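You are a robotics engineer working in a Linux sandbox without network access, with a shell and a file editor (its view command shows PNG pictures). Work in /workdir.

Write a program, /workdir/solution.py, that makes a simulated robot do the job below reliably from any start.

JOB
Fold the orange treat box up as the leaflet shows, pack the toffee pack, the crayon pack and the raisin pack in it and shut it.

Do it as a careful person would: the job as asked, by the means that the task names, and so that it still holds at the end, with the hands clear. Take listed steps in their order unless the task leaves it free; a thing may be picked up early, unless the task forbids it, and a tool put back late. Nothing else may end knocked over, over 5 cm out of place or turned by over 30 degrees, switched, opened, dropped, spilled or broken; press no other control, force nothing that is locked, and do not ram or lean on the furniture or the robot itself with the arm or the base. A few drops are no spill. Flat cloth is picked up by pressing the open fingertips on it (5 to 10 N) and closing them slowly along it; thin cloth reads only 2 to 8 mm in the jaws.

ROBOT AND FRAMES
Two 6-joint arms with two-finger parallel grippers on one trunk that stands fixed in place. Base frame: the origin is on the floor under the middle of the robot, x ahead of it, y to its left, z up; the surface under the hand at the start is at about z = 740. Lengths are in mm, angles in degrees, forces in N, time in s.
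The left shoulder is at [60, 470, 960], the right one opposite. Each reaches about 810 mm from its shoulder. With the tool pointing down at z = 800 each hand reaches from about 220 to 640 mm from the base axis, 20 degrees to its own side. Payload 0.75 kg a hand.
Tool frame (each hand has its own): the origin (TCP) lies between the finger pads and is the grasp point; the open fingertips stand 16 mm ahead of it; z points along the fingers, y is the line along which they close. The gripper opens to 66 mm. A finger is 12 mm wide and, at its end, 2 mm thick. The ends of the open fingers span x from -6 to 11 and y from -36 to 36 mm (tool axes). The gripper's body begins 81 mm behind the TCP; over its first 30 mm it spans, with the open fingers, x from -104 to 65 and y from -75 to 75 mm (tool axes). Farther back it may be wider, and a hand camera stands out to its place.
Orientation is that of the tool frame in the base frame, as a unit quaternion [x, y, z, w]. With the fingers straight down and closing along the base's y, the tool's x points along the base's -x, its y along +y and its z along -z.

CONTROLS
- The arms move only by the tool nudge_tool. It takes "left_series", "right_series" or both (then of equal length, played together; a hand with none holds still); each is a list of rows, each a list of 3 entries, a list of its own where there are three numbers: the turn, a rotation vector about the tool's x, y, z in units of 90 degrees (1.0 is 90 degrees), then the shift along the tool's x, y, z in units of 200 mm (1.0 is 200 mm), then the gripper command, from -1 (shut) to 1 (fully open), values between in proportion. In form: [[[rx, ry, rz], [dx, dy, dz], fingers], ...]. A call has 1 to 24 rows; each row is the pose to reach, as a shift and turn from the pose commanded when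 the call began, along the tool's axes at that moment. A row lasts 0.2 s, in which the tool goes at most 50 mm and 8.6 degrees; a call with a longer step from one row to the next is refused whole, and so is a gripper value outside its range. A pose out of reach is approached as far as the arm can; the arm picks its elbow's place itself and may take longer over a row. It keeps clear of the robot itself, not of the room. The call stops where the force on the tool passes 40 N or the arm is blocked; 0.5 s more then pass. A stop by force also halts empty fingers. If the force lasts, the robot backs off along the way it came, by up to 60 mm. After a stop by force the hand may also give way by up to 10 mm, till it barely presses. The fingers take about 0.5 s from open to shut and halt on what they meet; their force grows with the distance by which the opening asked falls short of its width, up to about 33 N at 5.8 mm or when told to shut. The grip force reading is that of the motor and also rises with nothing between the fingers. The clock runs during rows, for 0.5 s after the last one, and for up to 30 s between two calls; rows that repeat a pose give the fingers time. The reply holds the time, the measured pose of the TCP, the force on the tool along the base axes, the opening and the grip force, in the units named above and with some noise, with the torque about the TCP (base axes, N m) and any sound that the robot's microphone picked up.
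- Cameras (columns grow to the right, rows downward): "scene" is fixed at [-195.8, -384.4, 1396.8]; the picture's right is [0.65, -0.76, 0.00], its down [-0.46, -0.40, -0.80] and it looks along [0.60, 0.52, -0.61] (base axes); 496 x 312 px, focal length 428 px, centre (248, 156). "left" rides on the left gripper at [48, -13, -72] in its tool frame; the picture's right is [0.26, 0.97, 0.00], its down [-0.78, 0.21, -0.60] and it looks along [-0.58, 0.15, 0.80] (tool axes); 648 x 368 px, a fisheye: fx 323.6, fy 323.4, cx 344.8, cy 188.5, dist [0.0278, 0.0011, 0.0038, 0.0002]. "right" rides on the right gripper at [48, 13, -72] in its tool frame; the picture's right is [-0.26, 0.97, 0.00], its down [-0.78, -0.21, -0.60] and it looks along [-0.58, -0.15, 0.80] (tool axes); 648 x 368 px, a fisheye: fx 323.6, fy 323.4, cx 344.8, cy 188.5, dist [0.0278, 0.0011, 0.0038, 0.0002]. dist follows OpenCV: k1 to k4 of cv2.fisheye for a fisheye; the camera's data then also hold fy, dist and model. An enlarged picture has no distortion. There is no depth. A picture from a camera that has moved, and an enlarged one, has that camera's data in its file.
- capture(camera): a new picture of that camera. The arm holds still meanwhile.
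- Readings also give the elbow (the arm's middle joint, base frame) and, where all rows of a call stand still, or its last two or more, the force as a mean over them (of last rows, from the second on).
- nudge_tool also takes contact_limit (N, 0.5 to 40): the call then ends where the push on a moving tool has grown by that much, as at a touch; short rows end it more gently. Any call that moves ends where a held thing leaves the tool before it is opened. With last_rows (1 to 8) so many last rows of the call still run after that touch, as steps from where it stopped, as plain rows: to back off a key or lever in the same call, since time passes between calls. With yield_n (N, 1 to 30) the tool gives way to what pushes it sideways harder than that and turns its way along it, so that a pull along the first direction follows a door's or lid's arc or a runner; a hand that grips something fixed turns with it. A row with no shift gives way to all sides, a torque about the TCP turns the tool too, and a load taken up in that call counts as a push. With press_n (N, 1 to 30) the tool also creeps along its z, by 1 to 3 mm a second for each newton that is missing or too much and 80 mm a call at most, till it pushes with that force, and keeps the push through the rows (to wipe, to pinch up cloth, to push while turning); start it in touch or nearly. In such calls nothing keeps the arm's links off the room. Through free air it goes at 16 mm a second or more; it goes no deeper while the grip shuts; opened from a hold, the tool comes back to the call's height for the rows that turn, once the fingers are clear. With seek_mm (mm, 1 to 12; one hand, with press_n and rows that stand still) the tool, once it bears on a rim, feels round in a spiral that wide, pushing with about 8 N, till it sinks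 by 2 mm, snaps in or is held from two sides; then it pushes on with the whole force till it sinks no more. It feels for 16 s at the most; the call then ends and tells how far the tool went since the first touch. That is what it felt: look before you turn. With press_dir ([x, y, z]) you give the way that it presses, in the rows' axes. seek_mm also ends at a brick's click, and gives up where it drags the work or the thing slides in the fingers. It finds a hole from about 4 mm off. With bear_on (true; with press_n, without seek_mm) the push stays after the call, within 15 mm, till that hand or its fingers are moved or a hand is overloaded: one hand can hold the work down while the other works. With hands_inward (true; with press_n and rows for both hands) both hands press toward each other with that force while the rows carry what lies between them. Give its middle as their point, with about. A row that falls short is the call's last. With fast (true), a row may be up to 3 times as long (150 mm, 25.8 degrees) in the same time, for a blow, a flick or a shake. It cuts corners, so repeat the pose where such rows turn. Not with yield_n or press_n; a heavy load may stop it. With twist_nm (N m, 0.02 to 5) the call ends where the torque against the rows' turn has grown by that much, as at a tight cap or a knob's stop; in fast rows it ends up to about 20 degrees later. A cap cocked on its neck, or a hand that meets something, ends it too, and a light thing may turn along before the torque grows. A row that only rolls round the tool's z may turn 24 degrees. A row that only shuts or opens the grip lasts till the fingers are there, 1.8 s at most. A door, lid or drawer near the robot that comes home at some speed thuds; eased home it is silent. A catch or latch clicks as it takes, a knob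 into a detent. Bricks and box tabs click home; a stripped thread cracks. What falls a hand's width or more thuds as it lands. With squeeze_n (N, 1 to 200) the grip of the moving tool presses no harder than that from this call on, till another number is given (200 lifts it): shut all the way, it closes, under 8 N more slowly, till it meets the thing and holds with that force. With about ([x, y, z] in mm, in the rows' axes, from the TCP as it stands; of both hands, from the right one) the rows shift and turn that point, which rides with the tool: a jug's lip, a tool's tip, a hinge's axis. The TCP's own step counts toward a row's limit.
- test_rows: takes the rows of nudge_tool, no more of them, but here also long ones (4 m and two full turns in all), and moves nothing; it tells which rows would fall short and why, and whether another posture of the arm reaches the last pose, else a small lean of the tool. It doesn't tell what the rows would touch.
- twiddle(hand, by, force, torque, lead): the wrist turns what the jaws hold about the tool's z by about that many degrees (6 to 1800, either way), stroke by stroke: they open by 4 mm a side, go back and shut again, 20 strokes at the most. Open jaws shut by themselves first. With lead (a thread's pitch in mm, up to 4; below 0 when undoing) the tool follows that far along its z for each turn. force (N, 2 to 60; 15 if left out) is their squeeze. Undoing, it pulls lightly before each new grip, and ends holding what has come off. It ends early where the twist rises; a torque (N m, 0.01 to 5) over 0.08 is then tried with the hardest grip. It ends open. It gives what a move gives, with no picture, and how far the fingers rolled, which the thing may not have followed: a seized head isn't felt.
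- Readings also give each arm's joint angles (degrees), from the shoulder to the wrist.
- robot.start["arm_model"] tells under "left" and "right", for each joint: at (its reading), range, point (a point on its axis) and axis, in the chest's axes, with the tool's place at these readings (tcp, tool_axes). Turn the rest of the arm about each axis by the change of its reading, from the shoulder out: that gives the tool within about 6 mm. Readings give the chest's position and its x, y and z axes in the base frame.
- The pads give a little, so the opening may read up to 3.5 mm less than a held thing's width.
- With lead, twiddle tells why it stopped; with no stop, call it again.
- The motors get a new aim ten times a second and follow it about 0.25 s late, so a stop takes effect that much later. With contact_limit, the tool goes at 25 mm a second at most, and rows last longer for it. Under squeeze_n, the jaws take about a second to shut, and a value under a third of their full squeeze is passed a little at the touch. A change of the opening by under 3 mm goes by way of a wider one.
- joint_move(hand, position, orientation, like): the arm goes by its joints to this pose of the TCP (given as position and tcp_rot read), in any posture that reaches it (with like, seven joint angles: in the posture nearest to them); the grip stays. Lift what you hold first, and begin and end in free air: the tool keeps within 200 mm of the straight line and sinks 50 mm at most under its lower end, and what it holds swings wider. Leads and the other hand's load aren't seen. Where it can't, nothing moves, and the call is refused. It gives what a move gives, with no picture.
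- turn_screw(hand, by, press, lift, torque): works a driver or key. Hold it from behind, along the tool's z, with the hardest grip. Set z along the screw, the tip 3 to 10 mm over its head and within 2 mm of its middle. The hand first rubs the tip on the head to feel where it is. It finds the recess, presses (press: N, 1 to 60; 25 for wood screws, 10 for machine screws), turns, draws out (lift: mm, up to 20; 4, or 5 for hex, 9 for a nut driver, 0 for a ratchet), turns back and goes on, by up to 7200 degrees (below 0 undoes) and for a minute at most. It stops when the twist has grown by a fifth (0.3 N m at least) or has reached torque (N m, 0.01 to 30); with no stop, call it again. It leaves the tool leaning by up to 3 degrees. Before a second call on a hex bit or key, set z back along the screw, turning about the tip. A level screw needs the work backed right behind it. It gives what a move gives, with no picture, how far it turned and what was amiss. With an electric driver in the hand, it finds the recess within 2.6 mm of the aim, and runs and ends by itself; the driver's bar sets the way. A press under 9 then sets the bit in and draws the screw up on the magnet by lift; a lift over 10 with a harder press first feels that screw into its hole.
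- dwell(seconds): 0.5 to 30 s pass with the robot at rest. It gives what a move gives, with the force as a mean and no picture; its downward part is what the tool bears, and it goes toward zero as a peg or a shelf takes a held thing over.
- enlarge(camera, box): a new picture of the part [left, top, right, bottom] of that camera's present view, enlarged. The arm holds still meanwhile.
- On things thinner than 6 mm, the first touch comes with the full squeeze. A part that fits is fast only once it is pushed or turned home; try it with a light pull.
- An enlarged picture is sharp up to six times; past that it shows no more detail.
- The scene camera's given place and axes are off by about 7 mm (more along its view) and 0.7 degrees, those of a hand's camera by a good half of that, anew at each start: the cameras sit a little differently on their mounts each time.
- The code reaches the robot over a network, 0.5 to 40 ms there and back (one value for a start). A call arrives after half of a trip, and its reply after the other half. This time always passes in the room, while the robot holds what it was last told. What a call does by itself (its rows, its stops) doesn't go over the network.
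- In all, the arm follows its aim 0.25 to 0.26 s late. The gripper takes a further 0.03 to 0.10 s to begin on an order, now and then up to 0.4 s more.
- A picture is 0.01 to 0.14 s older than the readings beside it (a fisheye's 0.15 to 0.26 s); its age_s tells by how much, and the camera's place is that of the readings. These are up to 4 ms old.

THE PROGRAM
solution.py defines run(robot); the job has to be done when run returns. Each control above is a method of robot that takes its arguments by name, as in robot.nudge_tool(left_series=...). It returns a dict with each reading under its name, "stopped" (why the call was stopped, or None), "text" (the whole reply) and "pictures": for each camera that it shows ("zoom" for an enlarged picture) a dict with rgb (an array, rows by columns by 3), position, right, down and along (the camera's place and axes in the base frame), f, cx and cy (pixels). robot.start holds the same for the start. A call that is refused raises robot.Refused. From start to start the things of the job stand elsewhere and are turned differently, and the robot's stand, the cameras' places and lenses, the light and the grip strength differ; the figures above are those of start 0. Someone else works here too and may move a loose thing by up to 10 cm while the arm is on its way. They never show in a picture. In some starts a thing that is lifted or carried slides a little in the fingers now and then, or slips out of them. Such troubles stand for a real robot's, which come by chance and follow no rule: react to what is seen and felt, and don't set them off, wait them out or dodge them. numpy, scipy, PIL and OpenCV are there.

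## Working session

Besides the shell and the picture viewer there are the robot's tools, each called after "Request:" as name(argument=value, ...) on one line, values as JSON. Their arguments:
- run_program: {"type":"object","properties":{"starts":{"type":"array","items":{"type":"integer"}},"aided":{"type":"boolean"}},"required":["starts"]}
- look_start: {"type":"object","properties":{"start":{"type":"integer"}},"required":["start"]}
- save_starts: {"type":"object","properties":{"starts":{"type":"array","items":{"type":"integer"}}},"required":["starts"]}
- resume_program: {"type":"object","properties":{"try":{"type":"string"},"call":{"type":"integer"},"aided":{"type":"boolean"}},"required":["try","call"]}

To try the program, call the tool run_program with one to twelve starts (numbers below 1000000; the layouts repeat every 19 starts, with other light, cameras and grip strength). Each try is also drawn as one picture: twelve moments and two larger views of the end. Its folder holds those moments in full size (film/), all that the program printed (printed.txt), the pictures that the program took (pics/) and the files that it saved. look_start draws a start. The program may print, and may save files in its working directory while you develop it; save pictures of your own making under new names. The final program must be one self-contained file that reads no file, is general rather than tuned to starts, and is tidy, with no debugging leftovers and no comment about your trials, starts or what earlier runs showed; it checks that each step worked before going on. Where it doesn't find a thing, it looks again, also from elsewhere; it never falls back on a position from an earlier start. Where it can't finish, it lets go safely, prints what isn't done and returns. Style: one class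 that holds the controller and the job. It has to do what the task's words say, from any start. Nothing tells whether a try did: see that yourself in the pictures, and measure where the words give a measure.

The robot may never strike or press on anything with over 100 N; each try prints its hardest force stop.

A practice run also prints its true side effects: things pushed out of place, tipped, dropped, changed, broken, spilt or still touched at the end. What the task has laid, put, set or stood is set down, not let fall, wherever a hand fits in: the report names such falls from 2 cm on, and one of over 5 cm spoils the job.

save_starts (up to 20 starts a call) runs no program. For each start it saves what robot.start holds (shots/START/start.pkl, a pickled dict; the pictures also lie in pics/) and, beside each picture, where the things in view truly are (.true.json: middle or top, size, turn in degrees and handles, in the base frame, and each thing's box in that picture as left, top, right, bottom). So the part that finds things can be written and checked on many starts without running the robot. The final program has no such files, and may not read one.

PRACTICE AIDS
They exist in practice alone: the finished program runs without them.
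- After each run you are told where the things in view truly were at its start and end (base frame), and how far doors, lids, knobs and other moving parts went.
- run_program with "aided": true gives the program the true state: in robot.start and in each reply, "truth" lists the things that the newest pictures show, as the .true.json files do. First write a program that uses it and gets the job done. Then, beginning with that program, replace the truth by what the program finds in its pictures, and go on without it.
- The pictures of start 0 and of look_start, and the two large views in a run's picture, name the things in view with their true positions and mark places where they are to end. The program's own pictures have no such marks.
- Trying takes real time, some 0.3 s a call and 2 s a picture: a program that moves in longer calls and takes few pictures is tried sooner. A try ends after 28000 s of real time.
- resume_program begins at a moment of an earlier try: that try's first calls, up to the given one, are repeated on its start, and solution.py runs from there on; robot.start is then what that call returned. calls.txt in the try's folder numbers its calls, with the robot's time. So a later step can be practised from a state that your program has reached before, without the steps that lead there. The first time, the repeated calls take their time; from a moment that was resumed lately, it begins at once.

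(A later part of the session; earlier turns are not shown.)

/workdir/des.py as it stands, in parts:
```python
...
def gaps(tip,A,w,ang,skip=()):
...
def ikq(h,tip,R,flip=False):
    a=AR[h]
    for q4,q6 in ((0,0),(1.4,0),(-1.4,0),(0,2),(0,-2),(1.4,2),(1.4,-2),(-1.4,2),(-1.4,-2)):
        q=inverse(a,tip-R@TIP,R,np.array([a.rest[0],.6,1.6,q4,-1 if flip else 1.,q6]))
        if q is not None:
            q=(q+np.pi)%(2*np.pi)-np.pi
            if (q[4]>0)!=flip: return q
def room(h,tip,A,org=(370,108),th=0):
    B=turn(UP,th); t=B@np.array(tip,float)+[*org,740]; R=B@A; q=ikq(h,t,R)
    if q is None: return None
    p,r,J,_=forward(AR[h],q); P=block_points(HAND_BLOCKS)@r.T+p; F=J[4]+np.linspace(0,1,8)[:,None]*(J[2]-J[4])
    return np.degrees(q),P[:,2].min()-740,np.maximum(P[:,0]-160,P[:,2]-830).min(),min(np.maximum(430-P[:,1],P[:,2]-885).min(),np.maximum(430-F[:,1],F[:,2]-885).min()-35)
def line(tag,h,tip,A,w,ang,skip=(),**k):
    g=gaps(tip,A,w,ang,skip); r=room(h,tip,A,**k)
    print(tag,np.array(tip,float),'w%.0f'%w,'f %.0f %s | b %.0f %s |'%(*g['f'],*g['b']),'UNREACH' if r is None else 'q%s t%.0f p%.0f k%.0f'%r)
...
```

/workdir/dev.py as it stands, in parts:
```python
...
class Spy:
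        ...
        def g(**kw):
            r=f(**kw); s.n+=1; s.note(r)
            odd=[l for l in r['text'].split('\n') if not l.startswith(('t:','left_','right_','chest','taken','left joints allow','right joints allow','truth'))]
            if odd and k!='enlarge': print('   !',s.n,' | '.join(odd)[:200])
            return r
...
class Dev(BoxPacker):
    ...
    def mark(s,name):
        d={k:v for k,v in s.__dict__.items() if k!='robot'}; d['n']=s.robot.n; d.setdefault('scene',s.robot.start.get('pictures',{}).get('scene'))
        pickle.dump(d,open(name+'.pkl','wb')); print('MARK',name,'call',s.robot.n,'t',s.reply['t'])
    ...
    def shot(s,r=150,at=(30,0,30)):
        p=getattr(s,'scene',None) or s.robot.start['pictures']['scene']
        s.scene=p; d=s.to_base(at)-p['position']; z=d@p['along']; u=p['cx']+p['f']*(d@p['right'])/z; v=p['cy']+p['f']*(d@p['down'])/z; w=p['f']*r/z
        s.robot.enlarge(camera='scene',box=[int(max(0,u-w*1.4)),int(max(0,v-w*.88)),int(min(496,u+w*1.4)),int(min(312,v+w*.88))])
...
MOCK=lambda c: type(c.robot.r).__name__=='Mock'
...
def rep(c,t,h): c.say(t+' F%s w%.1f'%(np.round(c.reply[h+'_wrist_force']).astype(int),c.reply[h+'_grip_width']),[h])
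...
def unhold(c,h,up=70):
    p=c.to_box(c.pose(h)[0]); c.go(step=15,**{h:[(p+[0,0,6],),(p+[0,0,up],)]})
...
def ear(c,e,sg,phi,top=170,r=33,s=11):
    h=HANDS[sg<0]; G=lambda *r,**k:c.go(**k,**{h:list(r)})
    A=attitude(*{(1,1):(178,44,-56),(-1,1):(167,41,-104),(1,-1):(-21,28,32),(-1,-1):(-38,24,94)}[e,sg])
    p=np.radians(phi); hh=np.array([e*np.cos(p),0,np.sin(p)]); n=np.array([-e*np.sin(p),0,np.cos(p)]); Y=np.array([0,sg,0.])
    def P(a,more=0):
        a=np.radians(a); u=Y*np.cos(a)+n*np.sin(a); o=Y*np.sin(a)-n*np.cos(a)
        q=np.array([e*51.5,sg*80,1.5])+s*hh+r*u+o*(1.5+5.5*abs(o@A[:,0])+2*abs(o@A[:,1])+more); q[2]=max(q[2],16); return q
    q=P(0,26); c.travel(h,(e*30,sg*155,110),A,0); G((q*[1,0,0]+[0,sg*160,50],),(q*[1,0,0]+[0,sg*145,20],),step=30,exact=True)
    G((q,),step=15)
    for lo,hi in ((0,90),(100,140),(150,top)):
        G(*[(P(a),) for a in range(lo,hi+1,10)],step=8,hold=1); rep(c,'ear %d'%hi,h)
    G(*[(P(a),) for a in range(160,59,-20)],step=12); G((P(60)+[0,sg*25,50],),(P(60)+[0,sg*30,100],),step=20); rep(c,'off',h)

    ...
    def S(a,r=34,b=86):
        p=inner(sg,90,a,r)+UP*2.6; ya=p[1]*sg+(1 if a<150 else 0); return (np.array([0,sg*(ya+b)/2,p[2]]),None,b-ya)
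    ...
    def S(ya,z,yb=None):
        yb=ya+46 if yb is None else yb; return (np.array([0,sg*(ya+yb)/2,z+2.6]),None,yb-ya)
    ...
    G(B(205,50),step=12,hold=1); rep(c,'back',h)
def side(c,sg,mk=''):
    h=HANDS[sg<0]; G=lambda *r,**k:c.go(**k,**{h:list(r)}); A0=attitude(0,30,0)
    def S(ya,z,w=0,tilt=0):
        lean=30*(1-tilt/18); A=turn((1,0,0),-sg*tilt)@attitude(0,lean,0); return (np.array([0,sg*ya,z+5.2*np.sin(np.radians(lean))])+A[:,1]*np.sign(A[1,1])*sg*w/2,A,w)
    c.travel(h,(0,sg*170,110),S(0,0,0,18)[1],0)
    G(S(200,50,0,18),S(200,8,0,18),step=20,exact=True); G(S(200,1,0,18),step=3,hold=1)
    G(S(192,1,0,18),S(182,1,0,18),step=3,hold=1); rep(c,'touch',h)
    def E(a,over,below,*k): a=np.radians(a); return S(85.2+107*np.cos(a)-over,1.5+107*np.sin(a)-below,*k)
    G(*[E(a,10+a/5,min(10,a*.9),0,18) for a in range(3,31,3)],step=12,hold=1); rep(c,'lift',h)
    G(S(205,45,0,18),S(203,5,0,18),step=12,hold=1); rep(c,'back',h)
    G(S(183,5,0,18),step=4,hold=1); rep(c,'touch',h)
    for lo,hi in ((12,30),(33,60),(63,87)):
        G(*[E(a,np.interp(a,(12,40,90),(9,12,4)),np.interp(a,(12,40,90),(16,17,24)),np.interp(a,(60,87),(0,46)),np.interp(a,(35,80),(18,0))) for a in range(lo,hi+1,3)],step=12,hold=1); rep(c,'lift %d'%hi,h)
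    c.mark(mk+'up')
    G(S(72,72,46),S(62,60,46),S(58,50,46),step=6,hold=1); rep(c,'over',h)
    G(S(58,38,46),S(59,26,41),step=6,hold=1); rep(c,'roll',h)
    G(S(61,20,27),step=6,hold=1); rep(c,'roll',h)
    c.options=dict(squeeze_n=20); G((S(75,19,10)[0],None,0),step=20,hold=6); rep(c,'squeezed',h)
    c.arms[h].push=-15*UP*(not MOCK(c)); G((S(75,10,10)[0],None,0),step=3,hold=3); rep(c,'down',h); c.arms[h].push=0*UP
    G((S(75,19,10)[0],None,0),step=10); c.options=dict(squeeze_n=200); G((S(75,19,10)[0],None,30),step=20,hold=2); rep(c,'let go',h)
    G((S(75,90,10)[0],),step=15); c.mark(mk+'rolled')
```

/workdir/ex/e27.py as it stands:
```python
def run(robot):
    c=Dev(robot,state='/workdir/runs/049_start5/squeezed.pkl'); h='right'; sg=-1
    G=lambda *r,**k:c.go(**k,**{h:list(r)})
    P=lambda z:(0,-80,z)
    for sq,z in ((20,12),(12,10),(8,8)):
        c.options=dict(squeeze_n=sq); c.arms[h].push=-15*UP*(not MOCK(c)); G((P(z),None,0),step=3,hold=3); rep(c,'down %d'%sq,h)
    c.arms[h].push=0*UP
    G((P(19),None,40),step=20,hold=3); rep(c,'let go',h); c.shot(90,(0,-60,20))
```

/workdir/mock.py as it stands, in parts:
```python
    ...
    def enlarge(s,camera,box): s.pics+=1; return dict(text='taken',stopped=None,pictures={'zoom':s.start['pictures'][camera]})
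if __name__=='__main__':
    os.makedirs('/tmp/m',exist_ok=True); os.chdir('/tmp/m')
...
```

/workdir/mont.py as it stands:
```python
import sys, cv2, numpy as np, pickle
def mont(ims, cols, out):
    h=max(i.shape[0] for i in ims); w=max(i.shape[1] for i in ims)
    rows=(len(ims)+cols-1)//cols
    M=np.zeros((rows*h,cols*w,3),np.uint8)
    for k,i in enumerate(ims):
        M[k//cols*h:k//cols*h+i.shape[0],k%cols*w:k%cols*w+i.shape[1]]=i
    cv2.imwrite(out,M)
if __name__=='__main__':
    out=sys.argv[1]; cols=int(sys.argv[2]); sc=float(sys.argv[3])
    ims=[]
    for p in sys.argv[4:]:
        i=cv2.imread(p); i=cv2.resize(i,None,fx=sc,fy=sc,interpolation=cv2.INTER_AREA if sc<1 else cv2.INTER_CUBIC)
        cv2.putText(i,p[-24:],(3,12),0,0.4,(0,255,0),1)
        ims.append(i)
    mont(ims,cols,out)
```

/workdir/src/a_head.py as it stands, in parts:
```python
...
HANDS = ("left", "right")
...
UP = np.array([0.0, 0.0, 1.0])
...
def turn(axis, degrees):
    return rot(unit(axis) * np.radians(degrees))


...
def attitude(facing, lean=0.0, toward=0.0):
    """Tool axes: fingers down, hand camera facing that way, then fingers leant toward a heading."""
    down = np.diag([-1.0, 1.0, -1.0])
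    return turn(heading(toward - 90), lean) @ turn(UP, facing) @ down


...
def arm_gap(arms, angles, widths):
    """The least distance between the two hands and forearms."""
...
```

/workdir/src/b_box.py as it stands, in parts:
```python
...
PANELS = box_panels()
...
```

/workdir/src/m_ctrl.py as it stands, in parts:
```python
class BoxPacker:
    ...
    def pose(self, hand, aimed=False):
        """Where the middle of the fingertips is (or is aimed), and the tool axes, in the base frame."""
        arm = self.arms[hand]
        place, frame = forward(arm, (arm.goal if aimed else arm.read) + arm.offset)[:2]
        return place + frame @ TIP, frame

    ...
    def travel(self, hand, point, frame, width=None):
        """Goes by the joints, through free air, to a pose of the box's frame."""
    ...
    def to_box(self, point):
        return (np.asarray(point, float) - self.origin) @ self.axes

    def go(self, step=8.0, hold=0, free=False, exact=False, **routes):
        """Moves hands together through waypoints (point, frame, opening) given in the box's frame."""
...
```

Request:
resume_program(try="049_start5", call=148, aided=true)

```text
start 5: the program ran to its end; ended at 340 s after 35 calls; force stops 0; side effects: none; picture: runs/051_start5/film.png
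truly, at the start (base frame, mm): orange treat box middle [399.0, 89.0, 741.0], turned -88.0 degrees; toffee pack middle [337.0, -168.0, 749.0], turned -99.0 degrees; orange treat box inside top [403.0, 89.0, 743.0], turned -88.0 degrees; crayon pack middle [540.0, -110.0, 748.0], turned -93.0 degrees; raisin pack middle [519.0, -186.0, 749.0], turned -90.0 degrees; orange treat box back wall middle [475.0, 91.0, 741.0], turned to -0.0 degrees (shut 90.0, open 0.0); orange treat box front wall middle [323.0, 86.0, 741.0], turned to 0.0 degrees (shut 90.0, open 0.0); orange treat box left outer wall middle [395.0, 197.0, 741.0], turned to -0.0 degrees (shut 90.0, open 0.0); orange treat box left back ear middle [470.0, 193.0, 741.0], turned to 0.0 degrees (shut 90.0, open 0.0); orange treat box left front ear middle [321.0, 188.0, 741.0], turned to -0.0 degrees (shut 90.0, open 0.0); orange treat box left wall top middle [394.0, 224.0, 741.0], turned to -0.0 degrees (shut 90.0, open 0.0); orange treat box right outer wall middle [403.0, -19.0, 741.0], turned to -0.0 degrees (shut 90.0, open 0.0); orange treat box left inner wall middle [393.0, 251.0, 741.0], turned to 0.0 degrees (shut 90.0, open 0.0); orange treat box right back ear middle [477.0, -11.0, 741.0], turned to 0.0 degrees (shut 90.0, open 0.0); orange treat box right front ear middle [328.0, -16.0, 741.0], turned to -0.0 degrees (shut 90.0, open 0.0); orange treat box lid middle [549.0, 94.0, 741.0], turned to -0.0 degrees (shut 90.0, open 0.0)
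truly, at the end (base frame, mm): orange treat box middle [383.0, 86.0, 741.0], turned -84.0 degrees; toffee pack middle [337.0, -168.0, 749.0], turned -99.0 degrees; orange treat box inside top [387.0, 86.0, 743.0], turned -84.0 degrees; crayon pack middle [540.0, -110.0, 748.0], turned -93.0 degrees; raisin pack middle [519.0, -186.0, 749.0], turned -90.0 degrees; orange treat box right outer wall middle [391.0, 3.0, 766.0], turned to 89.5 degrees (shut 90.0, open 0.0); orange treat box right front ear middle [359.0, 3.0, 766.0], turned to 89.4 degrees (shut 90.0, open 0.0); orange treat box right inner wall middle [390.0, 10.0, 768.0], turned to 98.3 degrees (shut 90.0, open 0.0); orange treat box left lid wing middle [422.0, 180.0, 841.0], turned to 0.3 degrees (shut 90.0, open 0.0); orange treat box right wall top middle [391.0, 6.0, 791.0], turned to 80.8 degrees (shut 90.0, open 0.0); orange treat box right back ear middle [419.0, 9.0, 764.0], turned to 89.4 degrees (shut 90.0, open 0.0); orange treat box left front ear middle [343.0, 168.0, 766.0], turned to 76.3 degrees (shut 90.0, open 0.0); orange treat box left back ear middle [404.0, 173.0, 764.0], turned to 77.0 degrees (shut 90.0, open 0.0); orange treat box lid middle [431.0, 91.0, 840.0], turned to 0.8 degrees (shut 90.0, open 0.0); orange treat box left outer wall middle [372.0, 193.0, 742.0], turned to 0.7 degrees (shut 90.0, open 0.0); orange treat box right lid wing middle [439.0, 2.0, 841.0], turned to 1.3 degrees (shut 90.0, open 0.0)
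truly, parts that move: orange treat box back wall turns from 90 (shut) to 0 (open) degrees: -0 at the start, -0 to 91.5 on the way, 91.5 at the end; orange treat box front wall turns from 90 (shut) to 0 (open) degrees: 0 at the start, 0 to 85.1 on the way, 85.1 at the end; orange treat box left outer wall turns from 90 (shut) to 0 (open) degrees: -0 at the start, -0.2 to 5 on the way, 0.7 at the end; orange treat box left back ear turns from 90 (shut) to 0 (open) degrees: 0 at the start, 0 to 83.4 on the way, 77 at the end; orange treat box left front ear turns from 90 (shut) to 0 (open) degrees: -0 at the start, -0 to 80.6 on the way, 76.3 at the end; orange treat box left wall top turns from 90 (shut) to 0 (open) degrees: -0 at the start, -0 to 1.3 on the way, 0.8 at the end; orange treat box right outer wall turns from 90 (shut) to 0 (open) degrees: -0 at the start, -0 to 90.1 on the way, 89.5 at the end; orange treat box left inner wall turns from 90 (shut) to 0 (open) degrees: 0 at the start, 0 to 0.6 on the way, 0.5 at the end
   ! 149 heard: click
149 down F[ 5  0 27] w9.3 R[  0.8 -78.2  22.7] e[ 0.8  1.8 10.7] box[1. 1. 1.] 0 t0 F=84 lfe=81 rfe=89 lbe=83 ro=90 rt=82 ri=99 B~84 LID~85
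159 holding F[2 2 5] w0.0 R[ -16.2 -113.     0.8] e[-15.  -32.7 -51.7] box[0. 0. 1.] 0 t0 lfe=81 rfe=89 lbe=83 ro=89 rt=81 ri=98 B~84 F~84 LID~85
MARK right call 160 t 295.3
168 touch F[-5 10 11] w0.0 L[  3.5 186.4   1.4] e[3.5 4.4 0.4] box[-0. -4.  1.] 0 t0 lfe=80 rfe=89 lbe=83 ro=89 rt=81 ri=98 B~84 F~84 LID~85
169 lift F[-1  1 -3] w0.0 L[  1.2 161.4  45.4] e[ 1.2 -0.5  0.4] box[  0. -11.   1.] 1 t0 lfe=80 rfe=89 lbe=83 ro=89 rt=81 ri=98 B~84 F~84 LID~85
170 back F[-3  2  1] w0.0 L[ -0.4 200.6   5.2] e[-0.4 -2.4  0.2] box[  0. -11.   1.] 1 t0 F=84 rfe=89 ro=89 rt=81 ri=98 LID~85
171 touch F[-3  2  1] w0.0 L[ -0.2 181.3   4.5] e[-0.2 -1.7 -0.5] box[  0. -11.   1.] 1 t0 F=84 rfe=89 lbe=83 ro=89 rt=81 ri=98 B~84 LID~85
172 lift 30 F[ 0  0 -3] w0.0 L[  1.1 165.8  39.5] e[ 1.1 -1.1  1.1] box[  0. -11.   1.] 1 t0 lfe=80 rfe=89 lbe=83 ro=89 rt=81 ri=98 B~84 F~84 LID~85
173 lift 60 F[ 0  0 -2] w0.0 L[  2.1 129.7  78. ] e[ 2.1 -0.2  2.2] box[  0. -11.   1.] 1 t0 lfe=80 rfe=89 lbe=83 ro=89 rt=81 ri=98 B~84 F~84 LID~85
174 lift 87 F[-2  3  0] w46.1 L[  0.6 107.9  87.8] e[ 0.6 -1.4  0.4] box[  0. -11.   1.] 1 t0 lfe=80 rfe=89 lbe=83 ro=89 rt=81 ri=98 B~84 F~84 LID~85
MARK up call 174 t 326.4
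175 over F[-1  3  2] w46.1 L[ 1.5 81.  53. ] e[ 1.5 -0.   0.4] box[  0. -11.   1.] 1 t0 B=84 lfe=80 rfe=89 lbe=83 ro=89 rt=81 ri=98 F~84 LID~85
176 roll F[-2  2  2] w41.3 L[ 2.1 78.2 29. ] e[ 2.1 -1.3  0.4] box[  0. -11.   1.] 1 t0 B=84 lfe=80 rfe=89 lbe=83 ro=89 rt=81 ri=98 F~84 LID~85
177 roll F[-1  4  2] w27.2 L[ 2.8 73.9 22.8] e[ 2.8 -0.6  0.2] box[  0. -11.   1.] 1 t0 B=84 lfe=80 rfe=89 lbe=83 ro=89 rt=81 ri=98 F~84 LID~85
178 squeezed F[ 2 -2  0] w1.9 L[ 2.8 80.1 22.1] e[2.8 0.1 0.5] box[ 6. -7.  2.] 5 t0 F=84 lfe=78 rfe=89 lbe=81 ro=89 rt=81 ri=98 B~84 LID~85
179 down F[-5  9 27] w2.2 L[-4.  82.9 14.7] e[-4.   2.9  2.1] box[ 3. -8.  7.] 5 t4 F=85 lfe=76 rfe=89 lbe=77 lo=5 ro=90 rt=81 ri=98 B~92 LID~93
181 let go F[ 0  1 -2] w30.4 L[ 2.2 78.4 23.3] e[ 2.2 -1.6  1.7] box[  2. -11.   1.] 2 t0 B=92 lfe=76 rfe=89 lbe=77 ro=90 rt=81 ri=98 F~85 LID~92
MARK rolled call 182 t 340.1
```

```bash
cd /workdir && cat > t2.py <<'E'
from des import *
ang={'front':84,'back':84}
org=np.array([370,108,740.])
Ls=[(86,85,46),(72,72,46),(58,50,46),(59,26,41),(61,20,27),(75,12,10)]
for X,z,L in ((0,25,30),(0,32,45),(0,36,55),(-10,38,55),(0,38,62),(-20,36,50),(10,38,62)):
    A=attitude(0,L,0); p=np.array([X,-80,z]); qr=ikq('right',org+p,A)
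    o=[]
    for ya,zz,w in Ls:
        ql=ikq('left',org+[0,ya+w/2,zz+2.6],attitude(0,30,0)); o.append(arm_gap(AR,{'left':ql,'right':qr},{'left':w,'right':10}))
    line('%d %s'%(L,np.round(o)),'right',p,A,10,ang,skip=[k for k in PANELS if k.startswith('right') and 'wing' not in k])
E
python3 t2.py
```

```text
30 [48. 30. 11. 10.  5. 10.] [  0. -80.  25.] w10 f 15 floor@-16 | b 21 tuck:d405 | q[ 68.  53.  66. -34.  55.  86.] t68 p82 k327
45 [46. 28. 11.  9.  4. 10.] [  0. -80.  32.] w10 f 7 front@52 | b 30 front:cam | q[ 72.  53.  71. -55.  55. 105.] t49 p49 k327
55 [56. 38. 16. 10.  5. 10.] [  0. -80.  36.] w10 f 0 front@54 | b 28 front:cam | q[ 75.  54.  73. -68.  59. 117.] t35 p31 k327
55 [59. 41. 19. 10.  5. 10.] [-10. -80.  38.] w10 f -1 front@44 | b 38 front:cam | q[ 76.  54.  74. -67.  59. 117.] t37 p25 k327
62 [65. 47. 24. 10.  5. 10.] [  0. -80.  38.] w10 f -5 front@55 | b 27 front:cam | q[ 76.  57.  74. -75.  62. 123.] t25 p13 k327
50 [57. 41. 19. 10.  5. 10.] [-20. -80.  36.] w10 f -3 front@36 | b 46 front:cam | q[ 76.  52.  75. -62.  58. 113.] t44 p30 k327
62 [61. 43. 20.  9.  4. 10.] [ 10. -80.  38.] w10 f -2 front@64 | b 18 front:cam | q[ 75.  57.  73. -76.  62. 122.] t25 p15 k327
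```

```bash
cd /workdir
python3 - <<'E'
s=open('dev.py').read()
s=s.replace("def side(c,sg,mk=''):","def side(c,sg,mk='',leave=None):")
s=s.replace("""    def S(ya,z,w=0,tilt=0):
        lean=30*(1-tilt/18);""","""    def S(ya,z,w=0,tilt=0):
        lean=np.interp(tilt,(10,18),(30,0));""")
s=s.replace("np.interp(a,(35,80),(18,0)))","np.interp(a,(30,60,87),(18,15,10)))")
s=s.replace("""    G(S(72,72,46),S(62,60,46),S(58,50,46),step=6,hold=1); rep(c,'over',h)
    G(S(58,38,46),S(59,26,41),step=6,hold=1); rep(c,'roll',h)
""","""    G(S(72,72,46,10),S(62,60,46,10),S(58,50,46,10),step=6,hold=1); rep(c,'over',h)
    G(S(58,36,42,10),step=6,hold=1); rep(c,'roll',h)
    if leave: leave(); rep(c,'left alone',h)
    G(S(59,26,36),step=6,hold=1); rep(c,'roll',h)
""")
open('dev.py','w').write(s)
E
cat > ex/e28.py <<'E'
def run(robot):
    c=Dev(robot,state='/workdir/runs/049_start5/squeezed.pkl'); h='right'; sg=-1
    G=lambda *r,**k:c.go(**k,**{h:list(r)}); tb=(lambda:None) if MOCK(c) else c.true_box
    P=lambda z:(0,-80,z)
    c.options=dict(squeeze_n=20); c.arms[h].push=-15*UP*(not MOCK(c)); G((P(12),None,0),step=3,hold=3); rep(c,'down',h)
    c.options=dict(squeeze_n=200); G((P(18),None,0),step=3,hold=2); rep(c,'holding',h)
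    unhold(c,'left',60); tb(); c.mark('right')
    def leave():
        c.arms[h].push=0*UP; p=c.to_box(c.pose(h)[0]); G((p,None,0)); G((p,None,30),step=20,hold=2); G((p+[0,-3,40],),(p+[0,-60,90],),step=15)
    side(c,1,leave=leave); c.shot(110,(0,0,30))
E
./b ex/e28.py && python3 mock.py 5 | grep -E "GAP|ROOM|mock|Err|Give|^left|^right"
```

```text
   GAP call 18 [50 46 41 37 32 28 24 21 19 19]
   GAP call 19 [19 18 17 17]
   GAP call 20 [17]
   GAP call 21 [13 13 13]
   GAP call 22 [17 21 24 35 46 58 70 81 94]
mock ok t=53 calls=29 pics=1
left [ 22.  10. 114. -74.  20. -10.] [ 59.  35. 127.  63.  46. 143.]
right [ 62.  32.  70. -36.  49.  80.] [ 65.  52.  86. -34.  53.  86.]
```

Request:
resume_program(try="049_start5", call=148, aided=true)

```text
start 5: the program ran to its end; ended at 336 s after 30 calls; force stops 0; side effects: treat box left side is still touched; treat box left inner is still touched; picture: runs/052_start5/film.png
truly, at the start (base frame, mm): orange treat box middle [399.0, 89.0, 741.0], turned -88.0 degrees; toffee pack middle [337.0, -168.0, 749.0], turned -99.0 degrees; orange treat box inside top [403.0, 89.0, 743.0], turned -88.0 degrees; crayon pack middle [540.0, -110.0, 748.0], turned -93.0 degrees; raisin pack middle [519.0, -186.0, 749.0], turned -90.0 degrees; orange treat box back wall middle [475.0, 91.0, 741.0], turned to -0.0 degrees (shut 90.0, open 0.0); orange treat box front wall middle [323.0, 86.0, 741.0], turned to 0.0 degrees (shut 90.0, open 0.0); orange treat box left outer wall middle [395.0, 197.0, 741.0], turned to -0.0 degrees (shut 90.0, open 0.0); orange treat box left back ear middle [470.0, 193.0, 741.0], turned to 0.0 degrees (shut 90.0, open 0.0); orange treat box left front ear middle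 [321.0, 188.0, 741.0], turned to -0.0 degrees (shut 90.0, open 0.0); orange treat box left wall top middle [394.0, 224.0, 741.0], turned to -0.0 degrees (shut 90.0, open 0.0); orange treat box right outer wall middle [403.0, -19.0, 741.0], turned to -0.0 degrees (shut 90.0, open 0.0); orange treat box left inner wall middle [393.0, 251.0, 741.0], turned to 0.0 degrees (shut 90.0, open 0.0); orange treat box right back ear middle [477.0, -11.0, 741.0], turned to 0.0 degrees (shut 90.0, open 0.0); orange treat box right front ear middle [328.0, -16.0, 741.0], turned to -0.0 degrees (shut 90.0, open 0.0); orange treat box lid middle [549.0, 94.0, 741.0], turned to -0.0 degrees (shut 90.0, open 0.0)
truly, at the end (base frame, mm): orange treat box middle [370.0, 119.0, 777.0], turned -88.0 degrees; toffee pack middle [337.0, -168.0, 749.0], turned -99.0 degrees; orange treat box inside top [374.0, 118.0, 778.0], turned -88.0 degrees; crayon pack middle [540.0, -110.0, 748.0], turned -93.0 degrees; raisin pack middle [519.0, -186.0, 749.0], turned -90.0 degrees; orange treat box left wall top middle [369.0, 173.0, 858.0], turned to 71.2 degrees (shut 90.0, open 0.0); orange treat box left inner wall middle [369.0, 161.0, 836.0], turned to 66.2 degrees (shut 90.0, open 0.0); orange treat box left outer wall middle [368.0, 185.0, 836.0], turned to 85.4 degrees (shut 90.0, open 0.0); orange treat box left back ear middle [400.0, 181.0, 834.0], turned to 88.6 degrees (shut 90.0, open 0.0); orange treat box left front ear middle [336.0, 179.0, 835.0], turned to 88.6 degrees (shut 90.0, open 0.0); orange treat box left lid wing middle [431.0, 159.0, 905.0], turned to 0.3 degrees (shut 90.0, open 0.0); orange treat box right lid wing middle [436.0, -3.0, 829.0], turned to 1.3 degrees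 (shut 90.0, open 0.0); orange treat box back wall middle [425.0, 110.0, 799.0], turned to 83.7 degrees (shut 90.0, open 0.0); orange treat box front wall middle [316.0, 107.0, 799.0], turned to 83.6 degrees (shut 90.0, open 0.0); orange treat box right wall top middle [373.0, 25.0, 787.0], turned to 87.0 degrees (shut 90.0, open 0.0); orange treat box lid middle [434.0, 79.0, 866.0], turned to 0.4 degrees (shut 90.0, open 0.0)
truly, parts that move: orange treat box back wall turns from 90 (shut) to 0 (open) degrees: -0 at the start, -0 to 83.7 on the way, 83.7 at the end; orange treat box front wall turns from 90 (shut) to 0 (open) degrees: 0 at the start, 0 to 83.6 on the way, 83.6 at the end; orange treat box left outer wall turns from 90 (shut) to 0 (open) degrees: -0 at the start, -4.1 to 90.6 on the way, 85.4 at the end; orange treat box left back ear turns from 90 (shut) to 0 (open) degrees: 0 at the start, 0 to 90.6 on the way, 88.6 at the end; orange treat box left front ear turns from 90 (shut) to 0 (open) degrees: -0 at the start, -0 to 90.3 on the way, 88.6 at the end; orange treat box left wall top turns from 90 (shut) to 0 (open) degrees: -0 at the start, -0 to 90.7 on the way, 71.2 at the end; orange treat box right outer wall turns from 90 (shut) to 0 (open) degrees: -0 at the start, -0 to 90.1 on the way, 89.3 at the end; orange treat box left inner wall turns from 90 (shut) to 0 (open) degrees: 0 at the start, 0 to 85.7 on the way, 66.2 at the end
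22.7] e[ 0.8  1.8 10.7] box[1. 1. 1.] 0 t0 F=84 lfe=81 rfe=89 lbe=83 ro=90 rt=82 ri=99 B~84 LID~85
150 holding F[10  8 14] w8.6 R[ -5.3 -78.7  22.6] e[-5.3  1.3  4.6] box[-3.  0.  1.] -2 t0 F=84 lfe=81 rfe=89 lbe=83 ro=90 rt=82 ri=98 B~84 LID~85
MARK right call 151 t 284.2
159 touch F[-8 16  9] w0.0 L[  2.7 189.7   1.3] e[2.7 7.7 0.3] box[-2. -1.  4.] -1 t2 F=84 B=84 rfe=89 ro=90 rt=86 ri=95 LID~85
160 lift F[ 0  4 -1] w0.0 L[  3.9 162.9  46.7] e[3.9 1.1 1.7] box[-2. -2.  2.] -2 t0 F=84 rfe=89 lbe=83 lo=6 lt=16 li=38 ro=89 rt=86 ri=95 B~84 LID~85
161 back F[-2  2  2] w0.0 L[  0.8 201.    6.4] e[ 0.8 -2.   1.4] box[-2. -2.  3.] -2 t1 F=84 B=84 rfe=89 li=15 ro=90 rt=87 ri=94 LID~85
162 touch F[-4  8  4] w0.0 L[  1.8 185.6   5. ] e[ 1.8  2.6 -0. ] box[-2. -2.  3.] -2 t1 F=84 B=84 rfe=89 lo=-4 lt=5 li=21 ro=89 rt=87 ri=94 LID~85
163 lift 30 F[-1  2 -2] w0.0 L[  1.7 167.2  40. ] e[1.7 0.2 1.6] box[-1. -2.  3.] -2 t1 F=84 rfe=89 lbe=83 lo=8 lt=13 li=34 ro=89 rt=87 ri=94 B~84 LID~85
164 lift 60 F[ 0  2 -1] w0.0 L[  2.7 131.4  77.1] e[2.7 1.5 1.7] box[-2. -2.  4.] -2 t2 lfe=81 rfe=89 lbe=83 lo=35 lt=15 li=36 ro=90 rt=88 ri=93 B~84 F~84 LID~85
165 lift 87 F[0 0 3] w45.8 L[  2.  108.6  85.4] e[ 2.  -0.4  2. ] box[-2. -2.  3.] -2 t1 lfe=85 rfe=89 lbe=86 lo=70 lt=14 li=34 ro=89 rt=88 ri=93 B~84 F~84 LID~85
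MARK up call 165 t 315.4
166 over F[-2  3  4] w45.8 L[ 4.2 80.3 52.7] e[ 4.2 -0.3  4.1] box[-2. -2.  2.] -2 t0 lfe=90 rfe=89 lbe=91 lo=91 lt=59 li=36 ro=89 rt=88 ri=93 B~84 F~84 LID~85
167 roll F[-1  1  3] w42.2 L[ 2.5 73.1 39.2] e[ 2.5 -5.6  4.2] box[-2. -2.  1.] -2 t0 lfe=89 rfe=89 lbe=89 lo=86 lt=85 li=35 ro=89 rt=88 ri=93 B~84 F~84 LID~85
170 left alone F[-2  2  3] w42.2 L[ 3.  72.  39.2] e[ 3.  -6.7  4.3] box[-4. -1.  1.] 0 t0 F=84 B=84 lfe=89 lbe=89 lo=85 lt=85 li=33 rt=87
171 roll F[-1  3  3] w35.8 L[ 2.8 74.5 32.8] e[ 2.8 -2.5  4.2] box[-4.  6.  1.] 0 t0 F=84 B=84 lfe=89 lbe=89 lo=87 lt=91 li=41 rt=87
172 roll F[-1  1  1] w25.6 L[ 3.8 70.2 26.2] e[ 3.8 -4.3  3.6] box[-3. -3.  1.] 0 t0 F=84 B=84 lfe=90 lbe=90 lo=88 lt=91 li=60 rt=87
173 squeezed F[ 3 -3  0] w16.6 L[ 3.9 77.2 26.2] e[ 3.9 -2.8  4.6] box[-3.  0.  1.] 0 t0 F=84 B=84 lfe=89 lbe=89 lo=89 lt=86 li=78 rt=87
174 down F[-5  8 34] w16.0 L[ 1.8 77.2 25.6] e[ 1.8 -2.8 13. ] box[-4.  0.  1.] 1 t0 F=84 B=84 lfe=89 lbe=89 lo=89 lt=83 li=82 rt=87
176 let go F[ 1 -1  3] w30.4 L[ 2.1 77.8 24.2] e[ 2.1 -2.2  2.6] box[-5.  6.  1.] 0 t0 F=84 B=84 lfe=89 lbe=89 lo=87 lt=77 li=71 rt=87
MARK rolled call 177 t 335.6
```

```bash
cd /workdir
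python3 - <<'E'
s=open('dev.py').read()
i=s.index("def side(c,sg"); j=s.index("    c.mark(mk+'up')\n")
head=s[i:j]; tail=s[j+len("    c.mark(mk+'up')\n"):]
defs=head[head.index('\n')+1:head.index("    c.travel(")]
tail=tail.replace("G(S(61,20,27),step=6,hold=1)","G(S(60,11,30),step=6,hold=1)")
tail=tail.replace("c.options=dict(squeeze_n=20); G((S(75,19,10)[0],None,0),step=20,hold=6)","G((S(75,11,10)[0],None,0),step=20,hold=5)")
tail=tail.replace("c.arms[h].push=-15*UP*(not MOCK(c)); G((S(75,10,10)[0]","c.options=dict(squeeze_n=20); c.arms[h].push=-15*UP*(not MOCK(c)); G((S(75,5,10)[0]")
tail=tail.replace("G((S(75,19,10)[0],None,0),step=10); c.options=dict(squeeze_n=200); G((S(75,19,10)[0],None,30)","G((S(75,14,10)[0],None,0),step=10); c.options=dict(squeeze_n=200); G((S(75,14,10)[0],None,30)")
s=s[:j]+"    c.mark(mk+'up'); side2(c,sg,mk,leave)\ndef side2(c,sg,mk='',leave=None):\n"+defs+tail
open('dev.py','w').write(s)
E
cat > ex/e29.py <<'E'
def run(robot):
    c=Dev(robot,state='/workdir/runs/052_start5/up.pkl'); h='right'; sg=-1
    G=lambda *r,**k:c.go(**k,**{h:list(r)}); tb=(lambda:None) if MOCK(c) else c.true_box
    def leave():
        c.arms[h].push=0*UP; p=c.to_box(c.pose(h)[0]); G((p,None,0)); G((p,None,30),step=20,hold=2); G((p+[0,-3,40],),(p+[0,-60,90],),step=15)
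    side2(c,1,leave=leave); c.go(step=30,left=[((0,200,150),)]); c.mark('tray'); c.shot(110,(0,0,50))
E
./b ex/e29.py && python3 mock.py 5 | grep -E "ROOM|mock|Err|Give|^left|^right"
```

```text
mock ok t=19 calls=13 pics=1
left [ 44.  -3. 115. -76.  19.  72.] [ 58.  31. 132. -44.  37. 122.]
right [ 63.  31.  72. -36.  49.  82.] [ 66.  50.  89. -34.  53.  87.]
```

Request:
resume_program(try="052_start5", call=165, aided=true)

```text
start 5: the program ran to its end; ended at 337 s after 14 calls; force stops 0; side effects: none; picture: runs/053_start5/film.png
truly, at the start (base frame, mm): orange treat box middle [399.0, 89.0, 741.0], turned -88.0 degrees; toffee pack middle [337.0, -168.0, 749.0], turned -99.0 degrees; orange treat box inside top [403.0, 89.0, 743.0], turned -88.0 degrees; crayon pack middle [540.0, -110.0, 748.0], turned -93.0 degrees; raisin pack middle [519.0, -186.0, 749.0], turned -90.0 degrees; orange treat box back wall middle [475.0, 91.0, 741.0], turned to -0.0 degrees (shut 90.0, open 0.0); orange treat box front wall middle [323.0, 86.0, 741.0], turned to 0.0 degrees (shut 90.0, open 0.0); orange treat box left outer wall middle [395.0, 197.0, 741.0], turned to -0.0 degrees (shut 90.0, open 0.0); orange treat box left back ear middle [470.0, 193.0, 741.0], turned to 0.0 degrees (shut 90.0, open 0.0); orange treat box left front ear middle [321.0, 188.0, 741.0], turned to -0.0 degrees (shut 90.0, open 0.0); orange treat box left wall top middle [394.0, 224.0, 741.0], turned to -0.0 degrees (shut 90.0, open 0.0); orange treat box right outer wall middle [403.0, -19.0, 741.0], turned to -0.0 degrees (shut 90.0, open 0.0); orange treat box left inner wall middle [393.0, 251.0, 741.0], turned to 0.0 degrees (shut 90.0, open 0.0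); orange treat box right back ear middle [477.0, -11.0, 741.0], turned to 0.0 degrees (shut 90.0, open 0.0); orange treat box right front ear middle [328.0, -16.0, 741.0], turned to -0.0 degrees (shut 90.0, open 0.0); orange treat box lid middle [549.0, 94.0, 741.0], turned to -0.0 degrees (shut 90.0, open 0.0)
truly, at the end (base frame, mm): orange treat box middle [371.0, 94.0, 741.0], turned -88.0 degrees; toffee pack middle [337.0, -168.0, 749.0], turned -99.0 degrees; orange treat box inside top [375.0, 94.0, 743.0], turned -88.0 degrees; crayon pack middle [540.0, -110.0, 748.0], turned -93.0 degrees; raisin pack middle [519.0, -186.0, 749.0], turned -90.0 degrees; orange treat box right lid wing middle [435.0, 7.0, 841.0], turned to 1.3 degrees (shut 90.0, open 0.0); orange treat box right wall top middle [373.0, 14.0, 791.0], turned to 86.9 degrees (shut 90.0, open 0.0); orange treat box right outer wall middle [373.0, 11.0, 766.0], turned to 89.3 degrees (shut 90.0, open 0.0); orange treat box right inner wall middle [373.0, 18.0, 767.0], turned to 92.2 degrees (shut 90.0, open 0.0); orange treat box right front ear middle [341.0, 13.0, 767.0], turned to 89.3 degrees (shut 90.0, open 0.0); orange treat box left lid wing middle [430.0, 186.0, 841.0], turned to 0.3 degrees (shut 90.0, open 0.0); orange treat box lid middle [433.0, 96.0, 840.0], turned to 0.4 degrees (shut 90.0, open 0.0); orange treat box tuck flap middle [440.0, 96.0, 910.0], turned to -0.0 degrees (shut 90.0, open 0.0); orange treat box left wall top middle [368.0, 175.0, 791.0], turned to 80.7 degrees (shut 90.0, open 0.0); handle tip middle [359.0, 342.0, 746.0], turned 0.0 degrees; orange treat box front wall middle [317.0, 93.0, 766.0], turned to 83.6 degrees (shut 90.0, open 0.0)
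truly, parts that move: orange treat box back wall turns from 90 (shut) to 0 (open) degrees: -0 at the start, -0 to 83.7 on the way, 83.7 at the end; orange treat box front wall turns from 90 (shut) to 0 (open) degrees: 0 at the start, 0 to 83.6 on the way, 83.6 at the end; orange treat box left outer wall turns from 90 (shut) to 0 (open) degrees: -0 at the start, -4.1 to 90.6 on the way, 89.4 at the end; orange treat box left back ear turns from 90 (shut) to 0 (open) degrees: 0 at the start, 0 to 90.6 on the way, 89.4 at the end; orange treat box left front ear turns from 90 (shut) to 0 (open) degrees: -0 at the start, -0 to 90.3 on the way, 89.4 at the end; orange treat box left wall top turns from 90 (shut) to 0 (open) degrees: -0 at the start, -0 to 90.6 on the way, 80.7 at the end; orange treat box right outer wall turns from 90 (shut) to 0 (open) degrees: -0 at the start, -0 to 90.1 on the way, 89.3 at the end; orange treat box left inner wall turns from 90 (shut) to 0 (open) degrees: 0 at the start, 0 to 109.1 on the way, 98.4 at the end
166 over F[-2  4  4] w45.8 L[ 4.2 80.2 52.7] e[ 4.2 -0.4  4.1] box[-2. -2.  2.] -2 t0 lfe=90 rfe=89 lbe=91 lo=91 lt=59 li=36 ro=89 rt=88 ri=93 B~84 F~84 LID~85
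167 roll F[-1  2  4] w42.6 L[ 3.1 72.9 39.4] e[ 3.1 -5.7  4.4] box[-2. -2.  1.] -2 t0 lfe=89 rfe=89 lbe=89 lo=86 lt=85 li=35 ro=89 rt=88 ri=93 B~84 F~84 LID~85
170 left alone F[-2  1  3] w42.2 L[ 2.6 71.9 39.1] e[ 2.6 -6.8  4.2] box[-5.  0.  1.] 1 t0 F=84 B=84 lfe=88 lbe=88 lo=85 lt=85 li=34 rt=87
171 roll F[-2  2  4] w35.8 L[ 2.9 74.1 31.8] e[ 2.9 -2.9  3.2] box[-5.  5.  1.] 0 t0 F=84 B=84 lfe=89 lbe=89 lo=87 lt=90 li=42 rt=87
172 roll F[-1  2  3] w30.1 L[ 5.7 70.5 17.9] e[ 5.7 -4.5  4.3] box[-3.  0.  1.] 0 t0 F=84 B=84 lfe=89 lbe=89 lo=88 lt=91 li=61 rt=87
173 squeezed F[ 2 -2  1] w8.3 L[ 3.4 77.7 18.2] e[ 3.4 -2.3  4.6] box[-4. -3.  3.] 0 t1 F=84 B=84 lfe=90 lbe=90 lo=90 lt=71 li=109 ro=89 rt=87 LID~84
   ! 174 heard: click
174 down F[-1  6 27] w8.6 L[ 1.7 77.9 16.8] e[ 1.7 -2.1  9.2] box[-4. -3.  3.] 1 t1 F=84 B=84 lfe=89 lbe=89 lo=90 lt=81 li=100 ro=89 rt=87 LID~84
176 let go F[ 1 -1 -2] w30.4 L[ 2.  80.9 17.8] e[2.  0.9 1.2] box[-5.  0.  1.] 0 t0 F=84 B=84 lfe=89 lbe=89 lo=89 lt=81 li=98 ro=89 rt=87 LID~84
MARK rolled call 177 t 335.0
MARK tray call 178 t 336.6
```

```bash
cd /workdir
rm -f v/a.png; python3 mont.py v/a.png 2 1.3 runs/053_start5/pics/*zoom.png runs/053_start5/film/11*.png
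```

```text
(no output)
```

View /workdir/v/a.png

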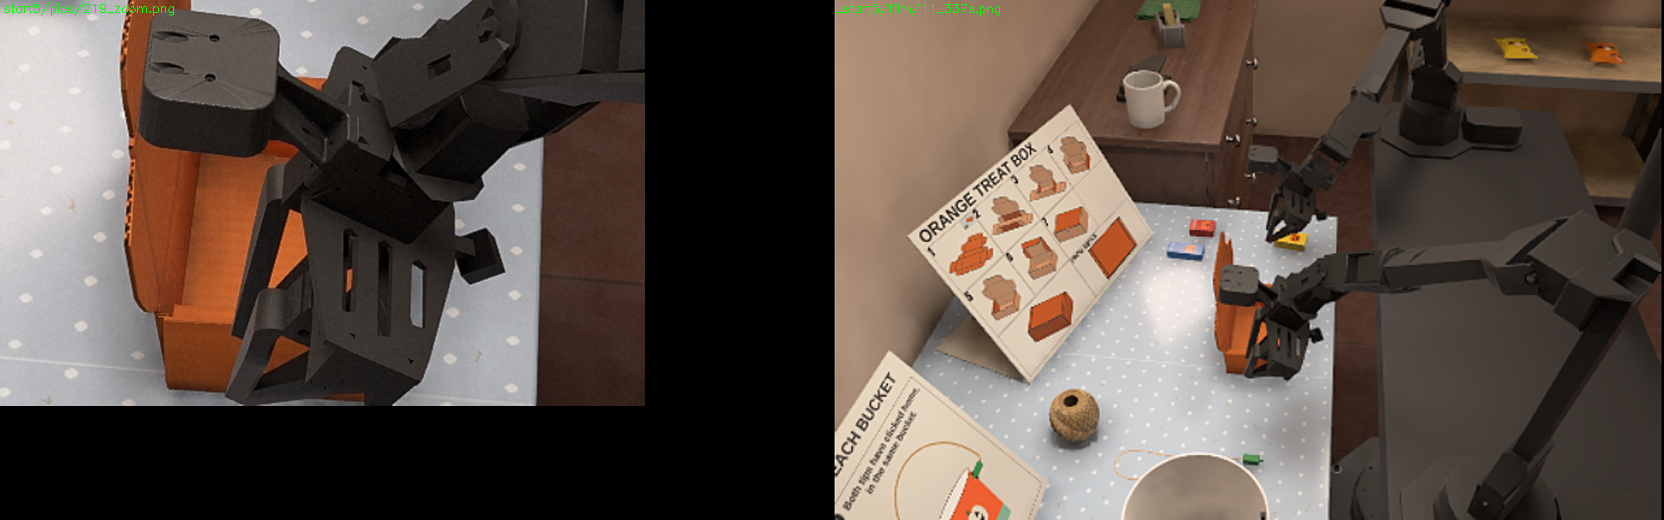

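```bash
cd /workdir && cat >> dev.py <<'E'
def wingpose(sg,th,lam,up=1,psi=-6,l=62,u0=27,tilt=0,back=84):
    p=np.radians(psi); t=np.radians(th); L=np.radians(lam); b=np.radians(back)
    h=np.array([-np.sin(p),0,np.cos(p)]); n=np.array([-np.cos(p),0,-np.sin(p)]); Y=np.array([0,sg,0.])
    u=Y*np.cos(t)+n*np.sin(t); d=-(h*np.cos(L)+u*np.sin(L)); x=up*(h*np.sin(L)-u*np.cos(L))
    A=np.c_[x,np.cross(d,x),d]
    return np.array([51.5+49*np.cos(b),sg*72,1.5+49*np.sin(b)])+l*h+u0*u, turn(u,sg*tilt)@A
E
cat > t2.py <<'E'
from des import *
src=open('dev.py').read(); exec(src[src.index('def wingpose'):])
TRAY={'front':84,'back':84}
for s in HANDS: TRAY.update({s+' back ear':90,s+' front ear':90,s+' outer':90,s+' top':85,s+' inner':95})
if __name__=='__main__':
 for h,sg in (('left',1),('right',-1)):
  for up in (1,-1):
    for lams in ((10,10,15,25,30),(0,0,10,20,25)):
      o=''
      for th,lam in zip((0,45,90,120,140),lams):
        p,A=wingpose(sg,th,lam,up); r=room(h,p,A); g=gaps(p,A,3,{**TRAY,h+' wing':th},skip=[h+' wing'])
        o+=' | none' if r is None else ' | q2 %2.0f q4 %3.0f q5 %2.0f q6 %4.0f b%2.0f f%2.0f'%(r[0][1],r[0][3],r[0][4],r[0][5],g['b'][0],g['f'][0])
      print(h[0],up,o)
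E
python3 t2.py
```

```text
l 1  | q2 27 q4  13 q5 63 q6  114 b13 f16 | q2 21 q4   6 q5 55 q6  167 b11 f17 | q2 21 q4  -8 q5 53 q6 -133 b12 f20 | q2 27 q4 -23 q5 63 q6  -89 b 8 f10 | q2 36 q4 -25 q5 78 q6  -71 b-8 f 1
l 1  | q2 30 q4   4 q5 70 q6  122 b 2 f 7 | q2 27 q4   4 q5 69 q6  169 b 2 f 6 | q2 23 q4  -3 q5 59 q6 -137 b 8 f14 | q2 27 q4 -17 q5 64 q6  -95 b 6 f 6 | q2 35 q4 -21 q5 76 q6  -74 b-8 f-1
l -1  | q2 27 q4  13 q5 64 q6  -65 b32 f13 | q2 22 q4   6 q5 56 q6  -13 b30 f12 | q2 22 q4  -7 q5 54 q6   47 b28 f14 | q2 27 q4 -23 q5 63 q6   89 b 8 f 6 | q2 36 q4 -25 q5 78 q6  108 b-8 f-2
l -1  | q2 30 q4   3 q5 71 q6  -57 b18 f 3 | q2 29 q4   4 q5 70 q6  -11 b16 f-0 | q2 24 q4  -3 q5 59 q6   42 b21 f 7 | q2 28 q4 -17 q5 64 q6   84 b 6 f 3 | q2 35 q4 -21 q5 76 q6  105 b-7 f-4
r 1  | q2 60 q4  11 q5 87 q6  138 b13 f16 | q2 53 q4   3 q5 79 q6 -172 b11 f17 | q2 63 q4  -8 q5 89 q6 -122 b12 f20 | none | none
r 1  | none | none | none | none | none
r -1  | q2 65 q4  11 q5 92 q6  -40 b32 f13 | q2 56 q4   3 q5 82 q6    8 b30 f12 | none | none | none
r -1  | none | none | none | none | none
```

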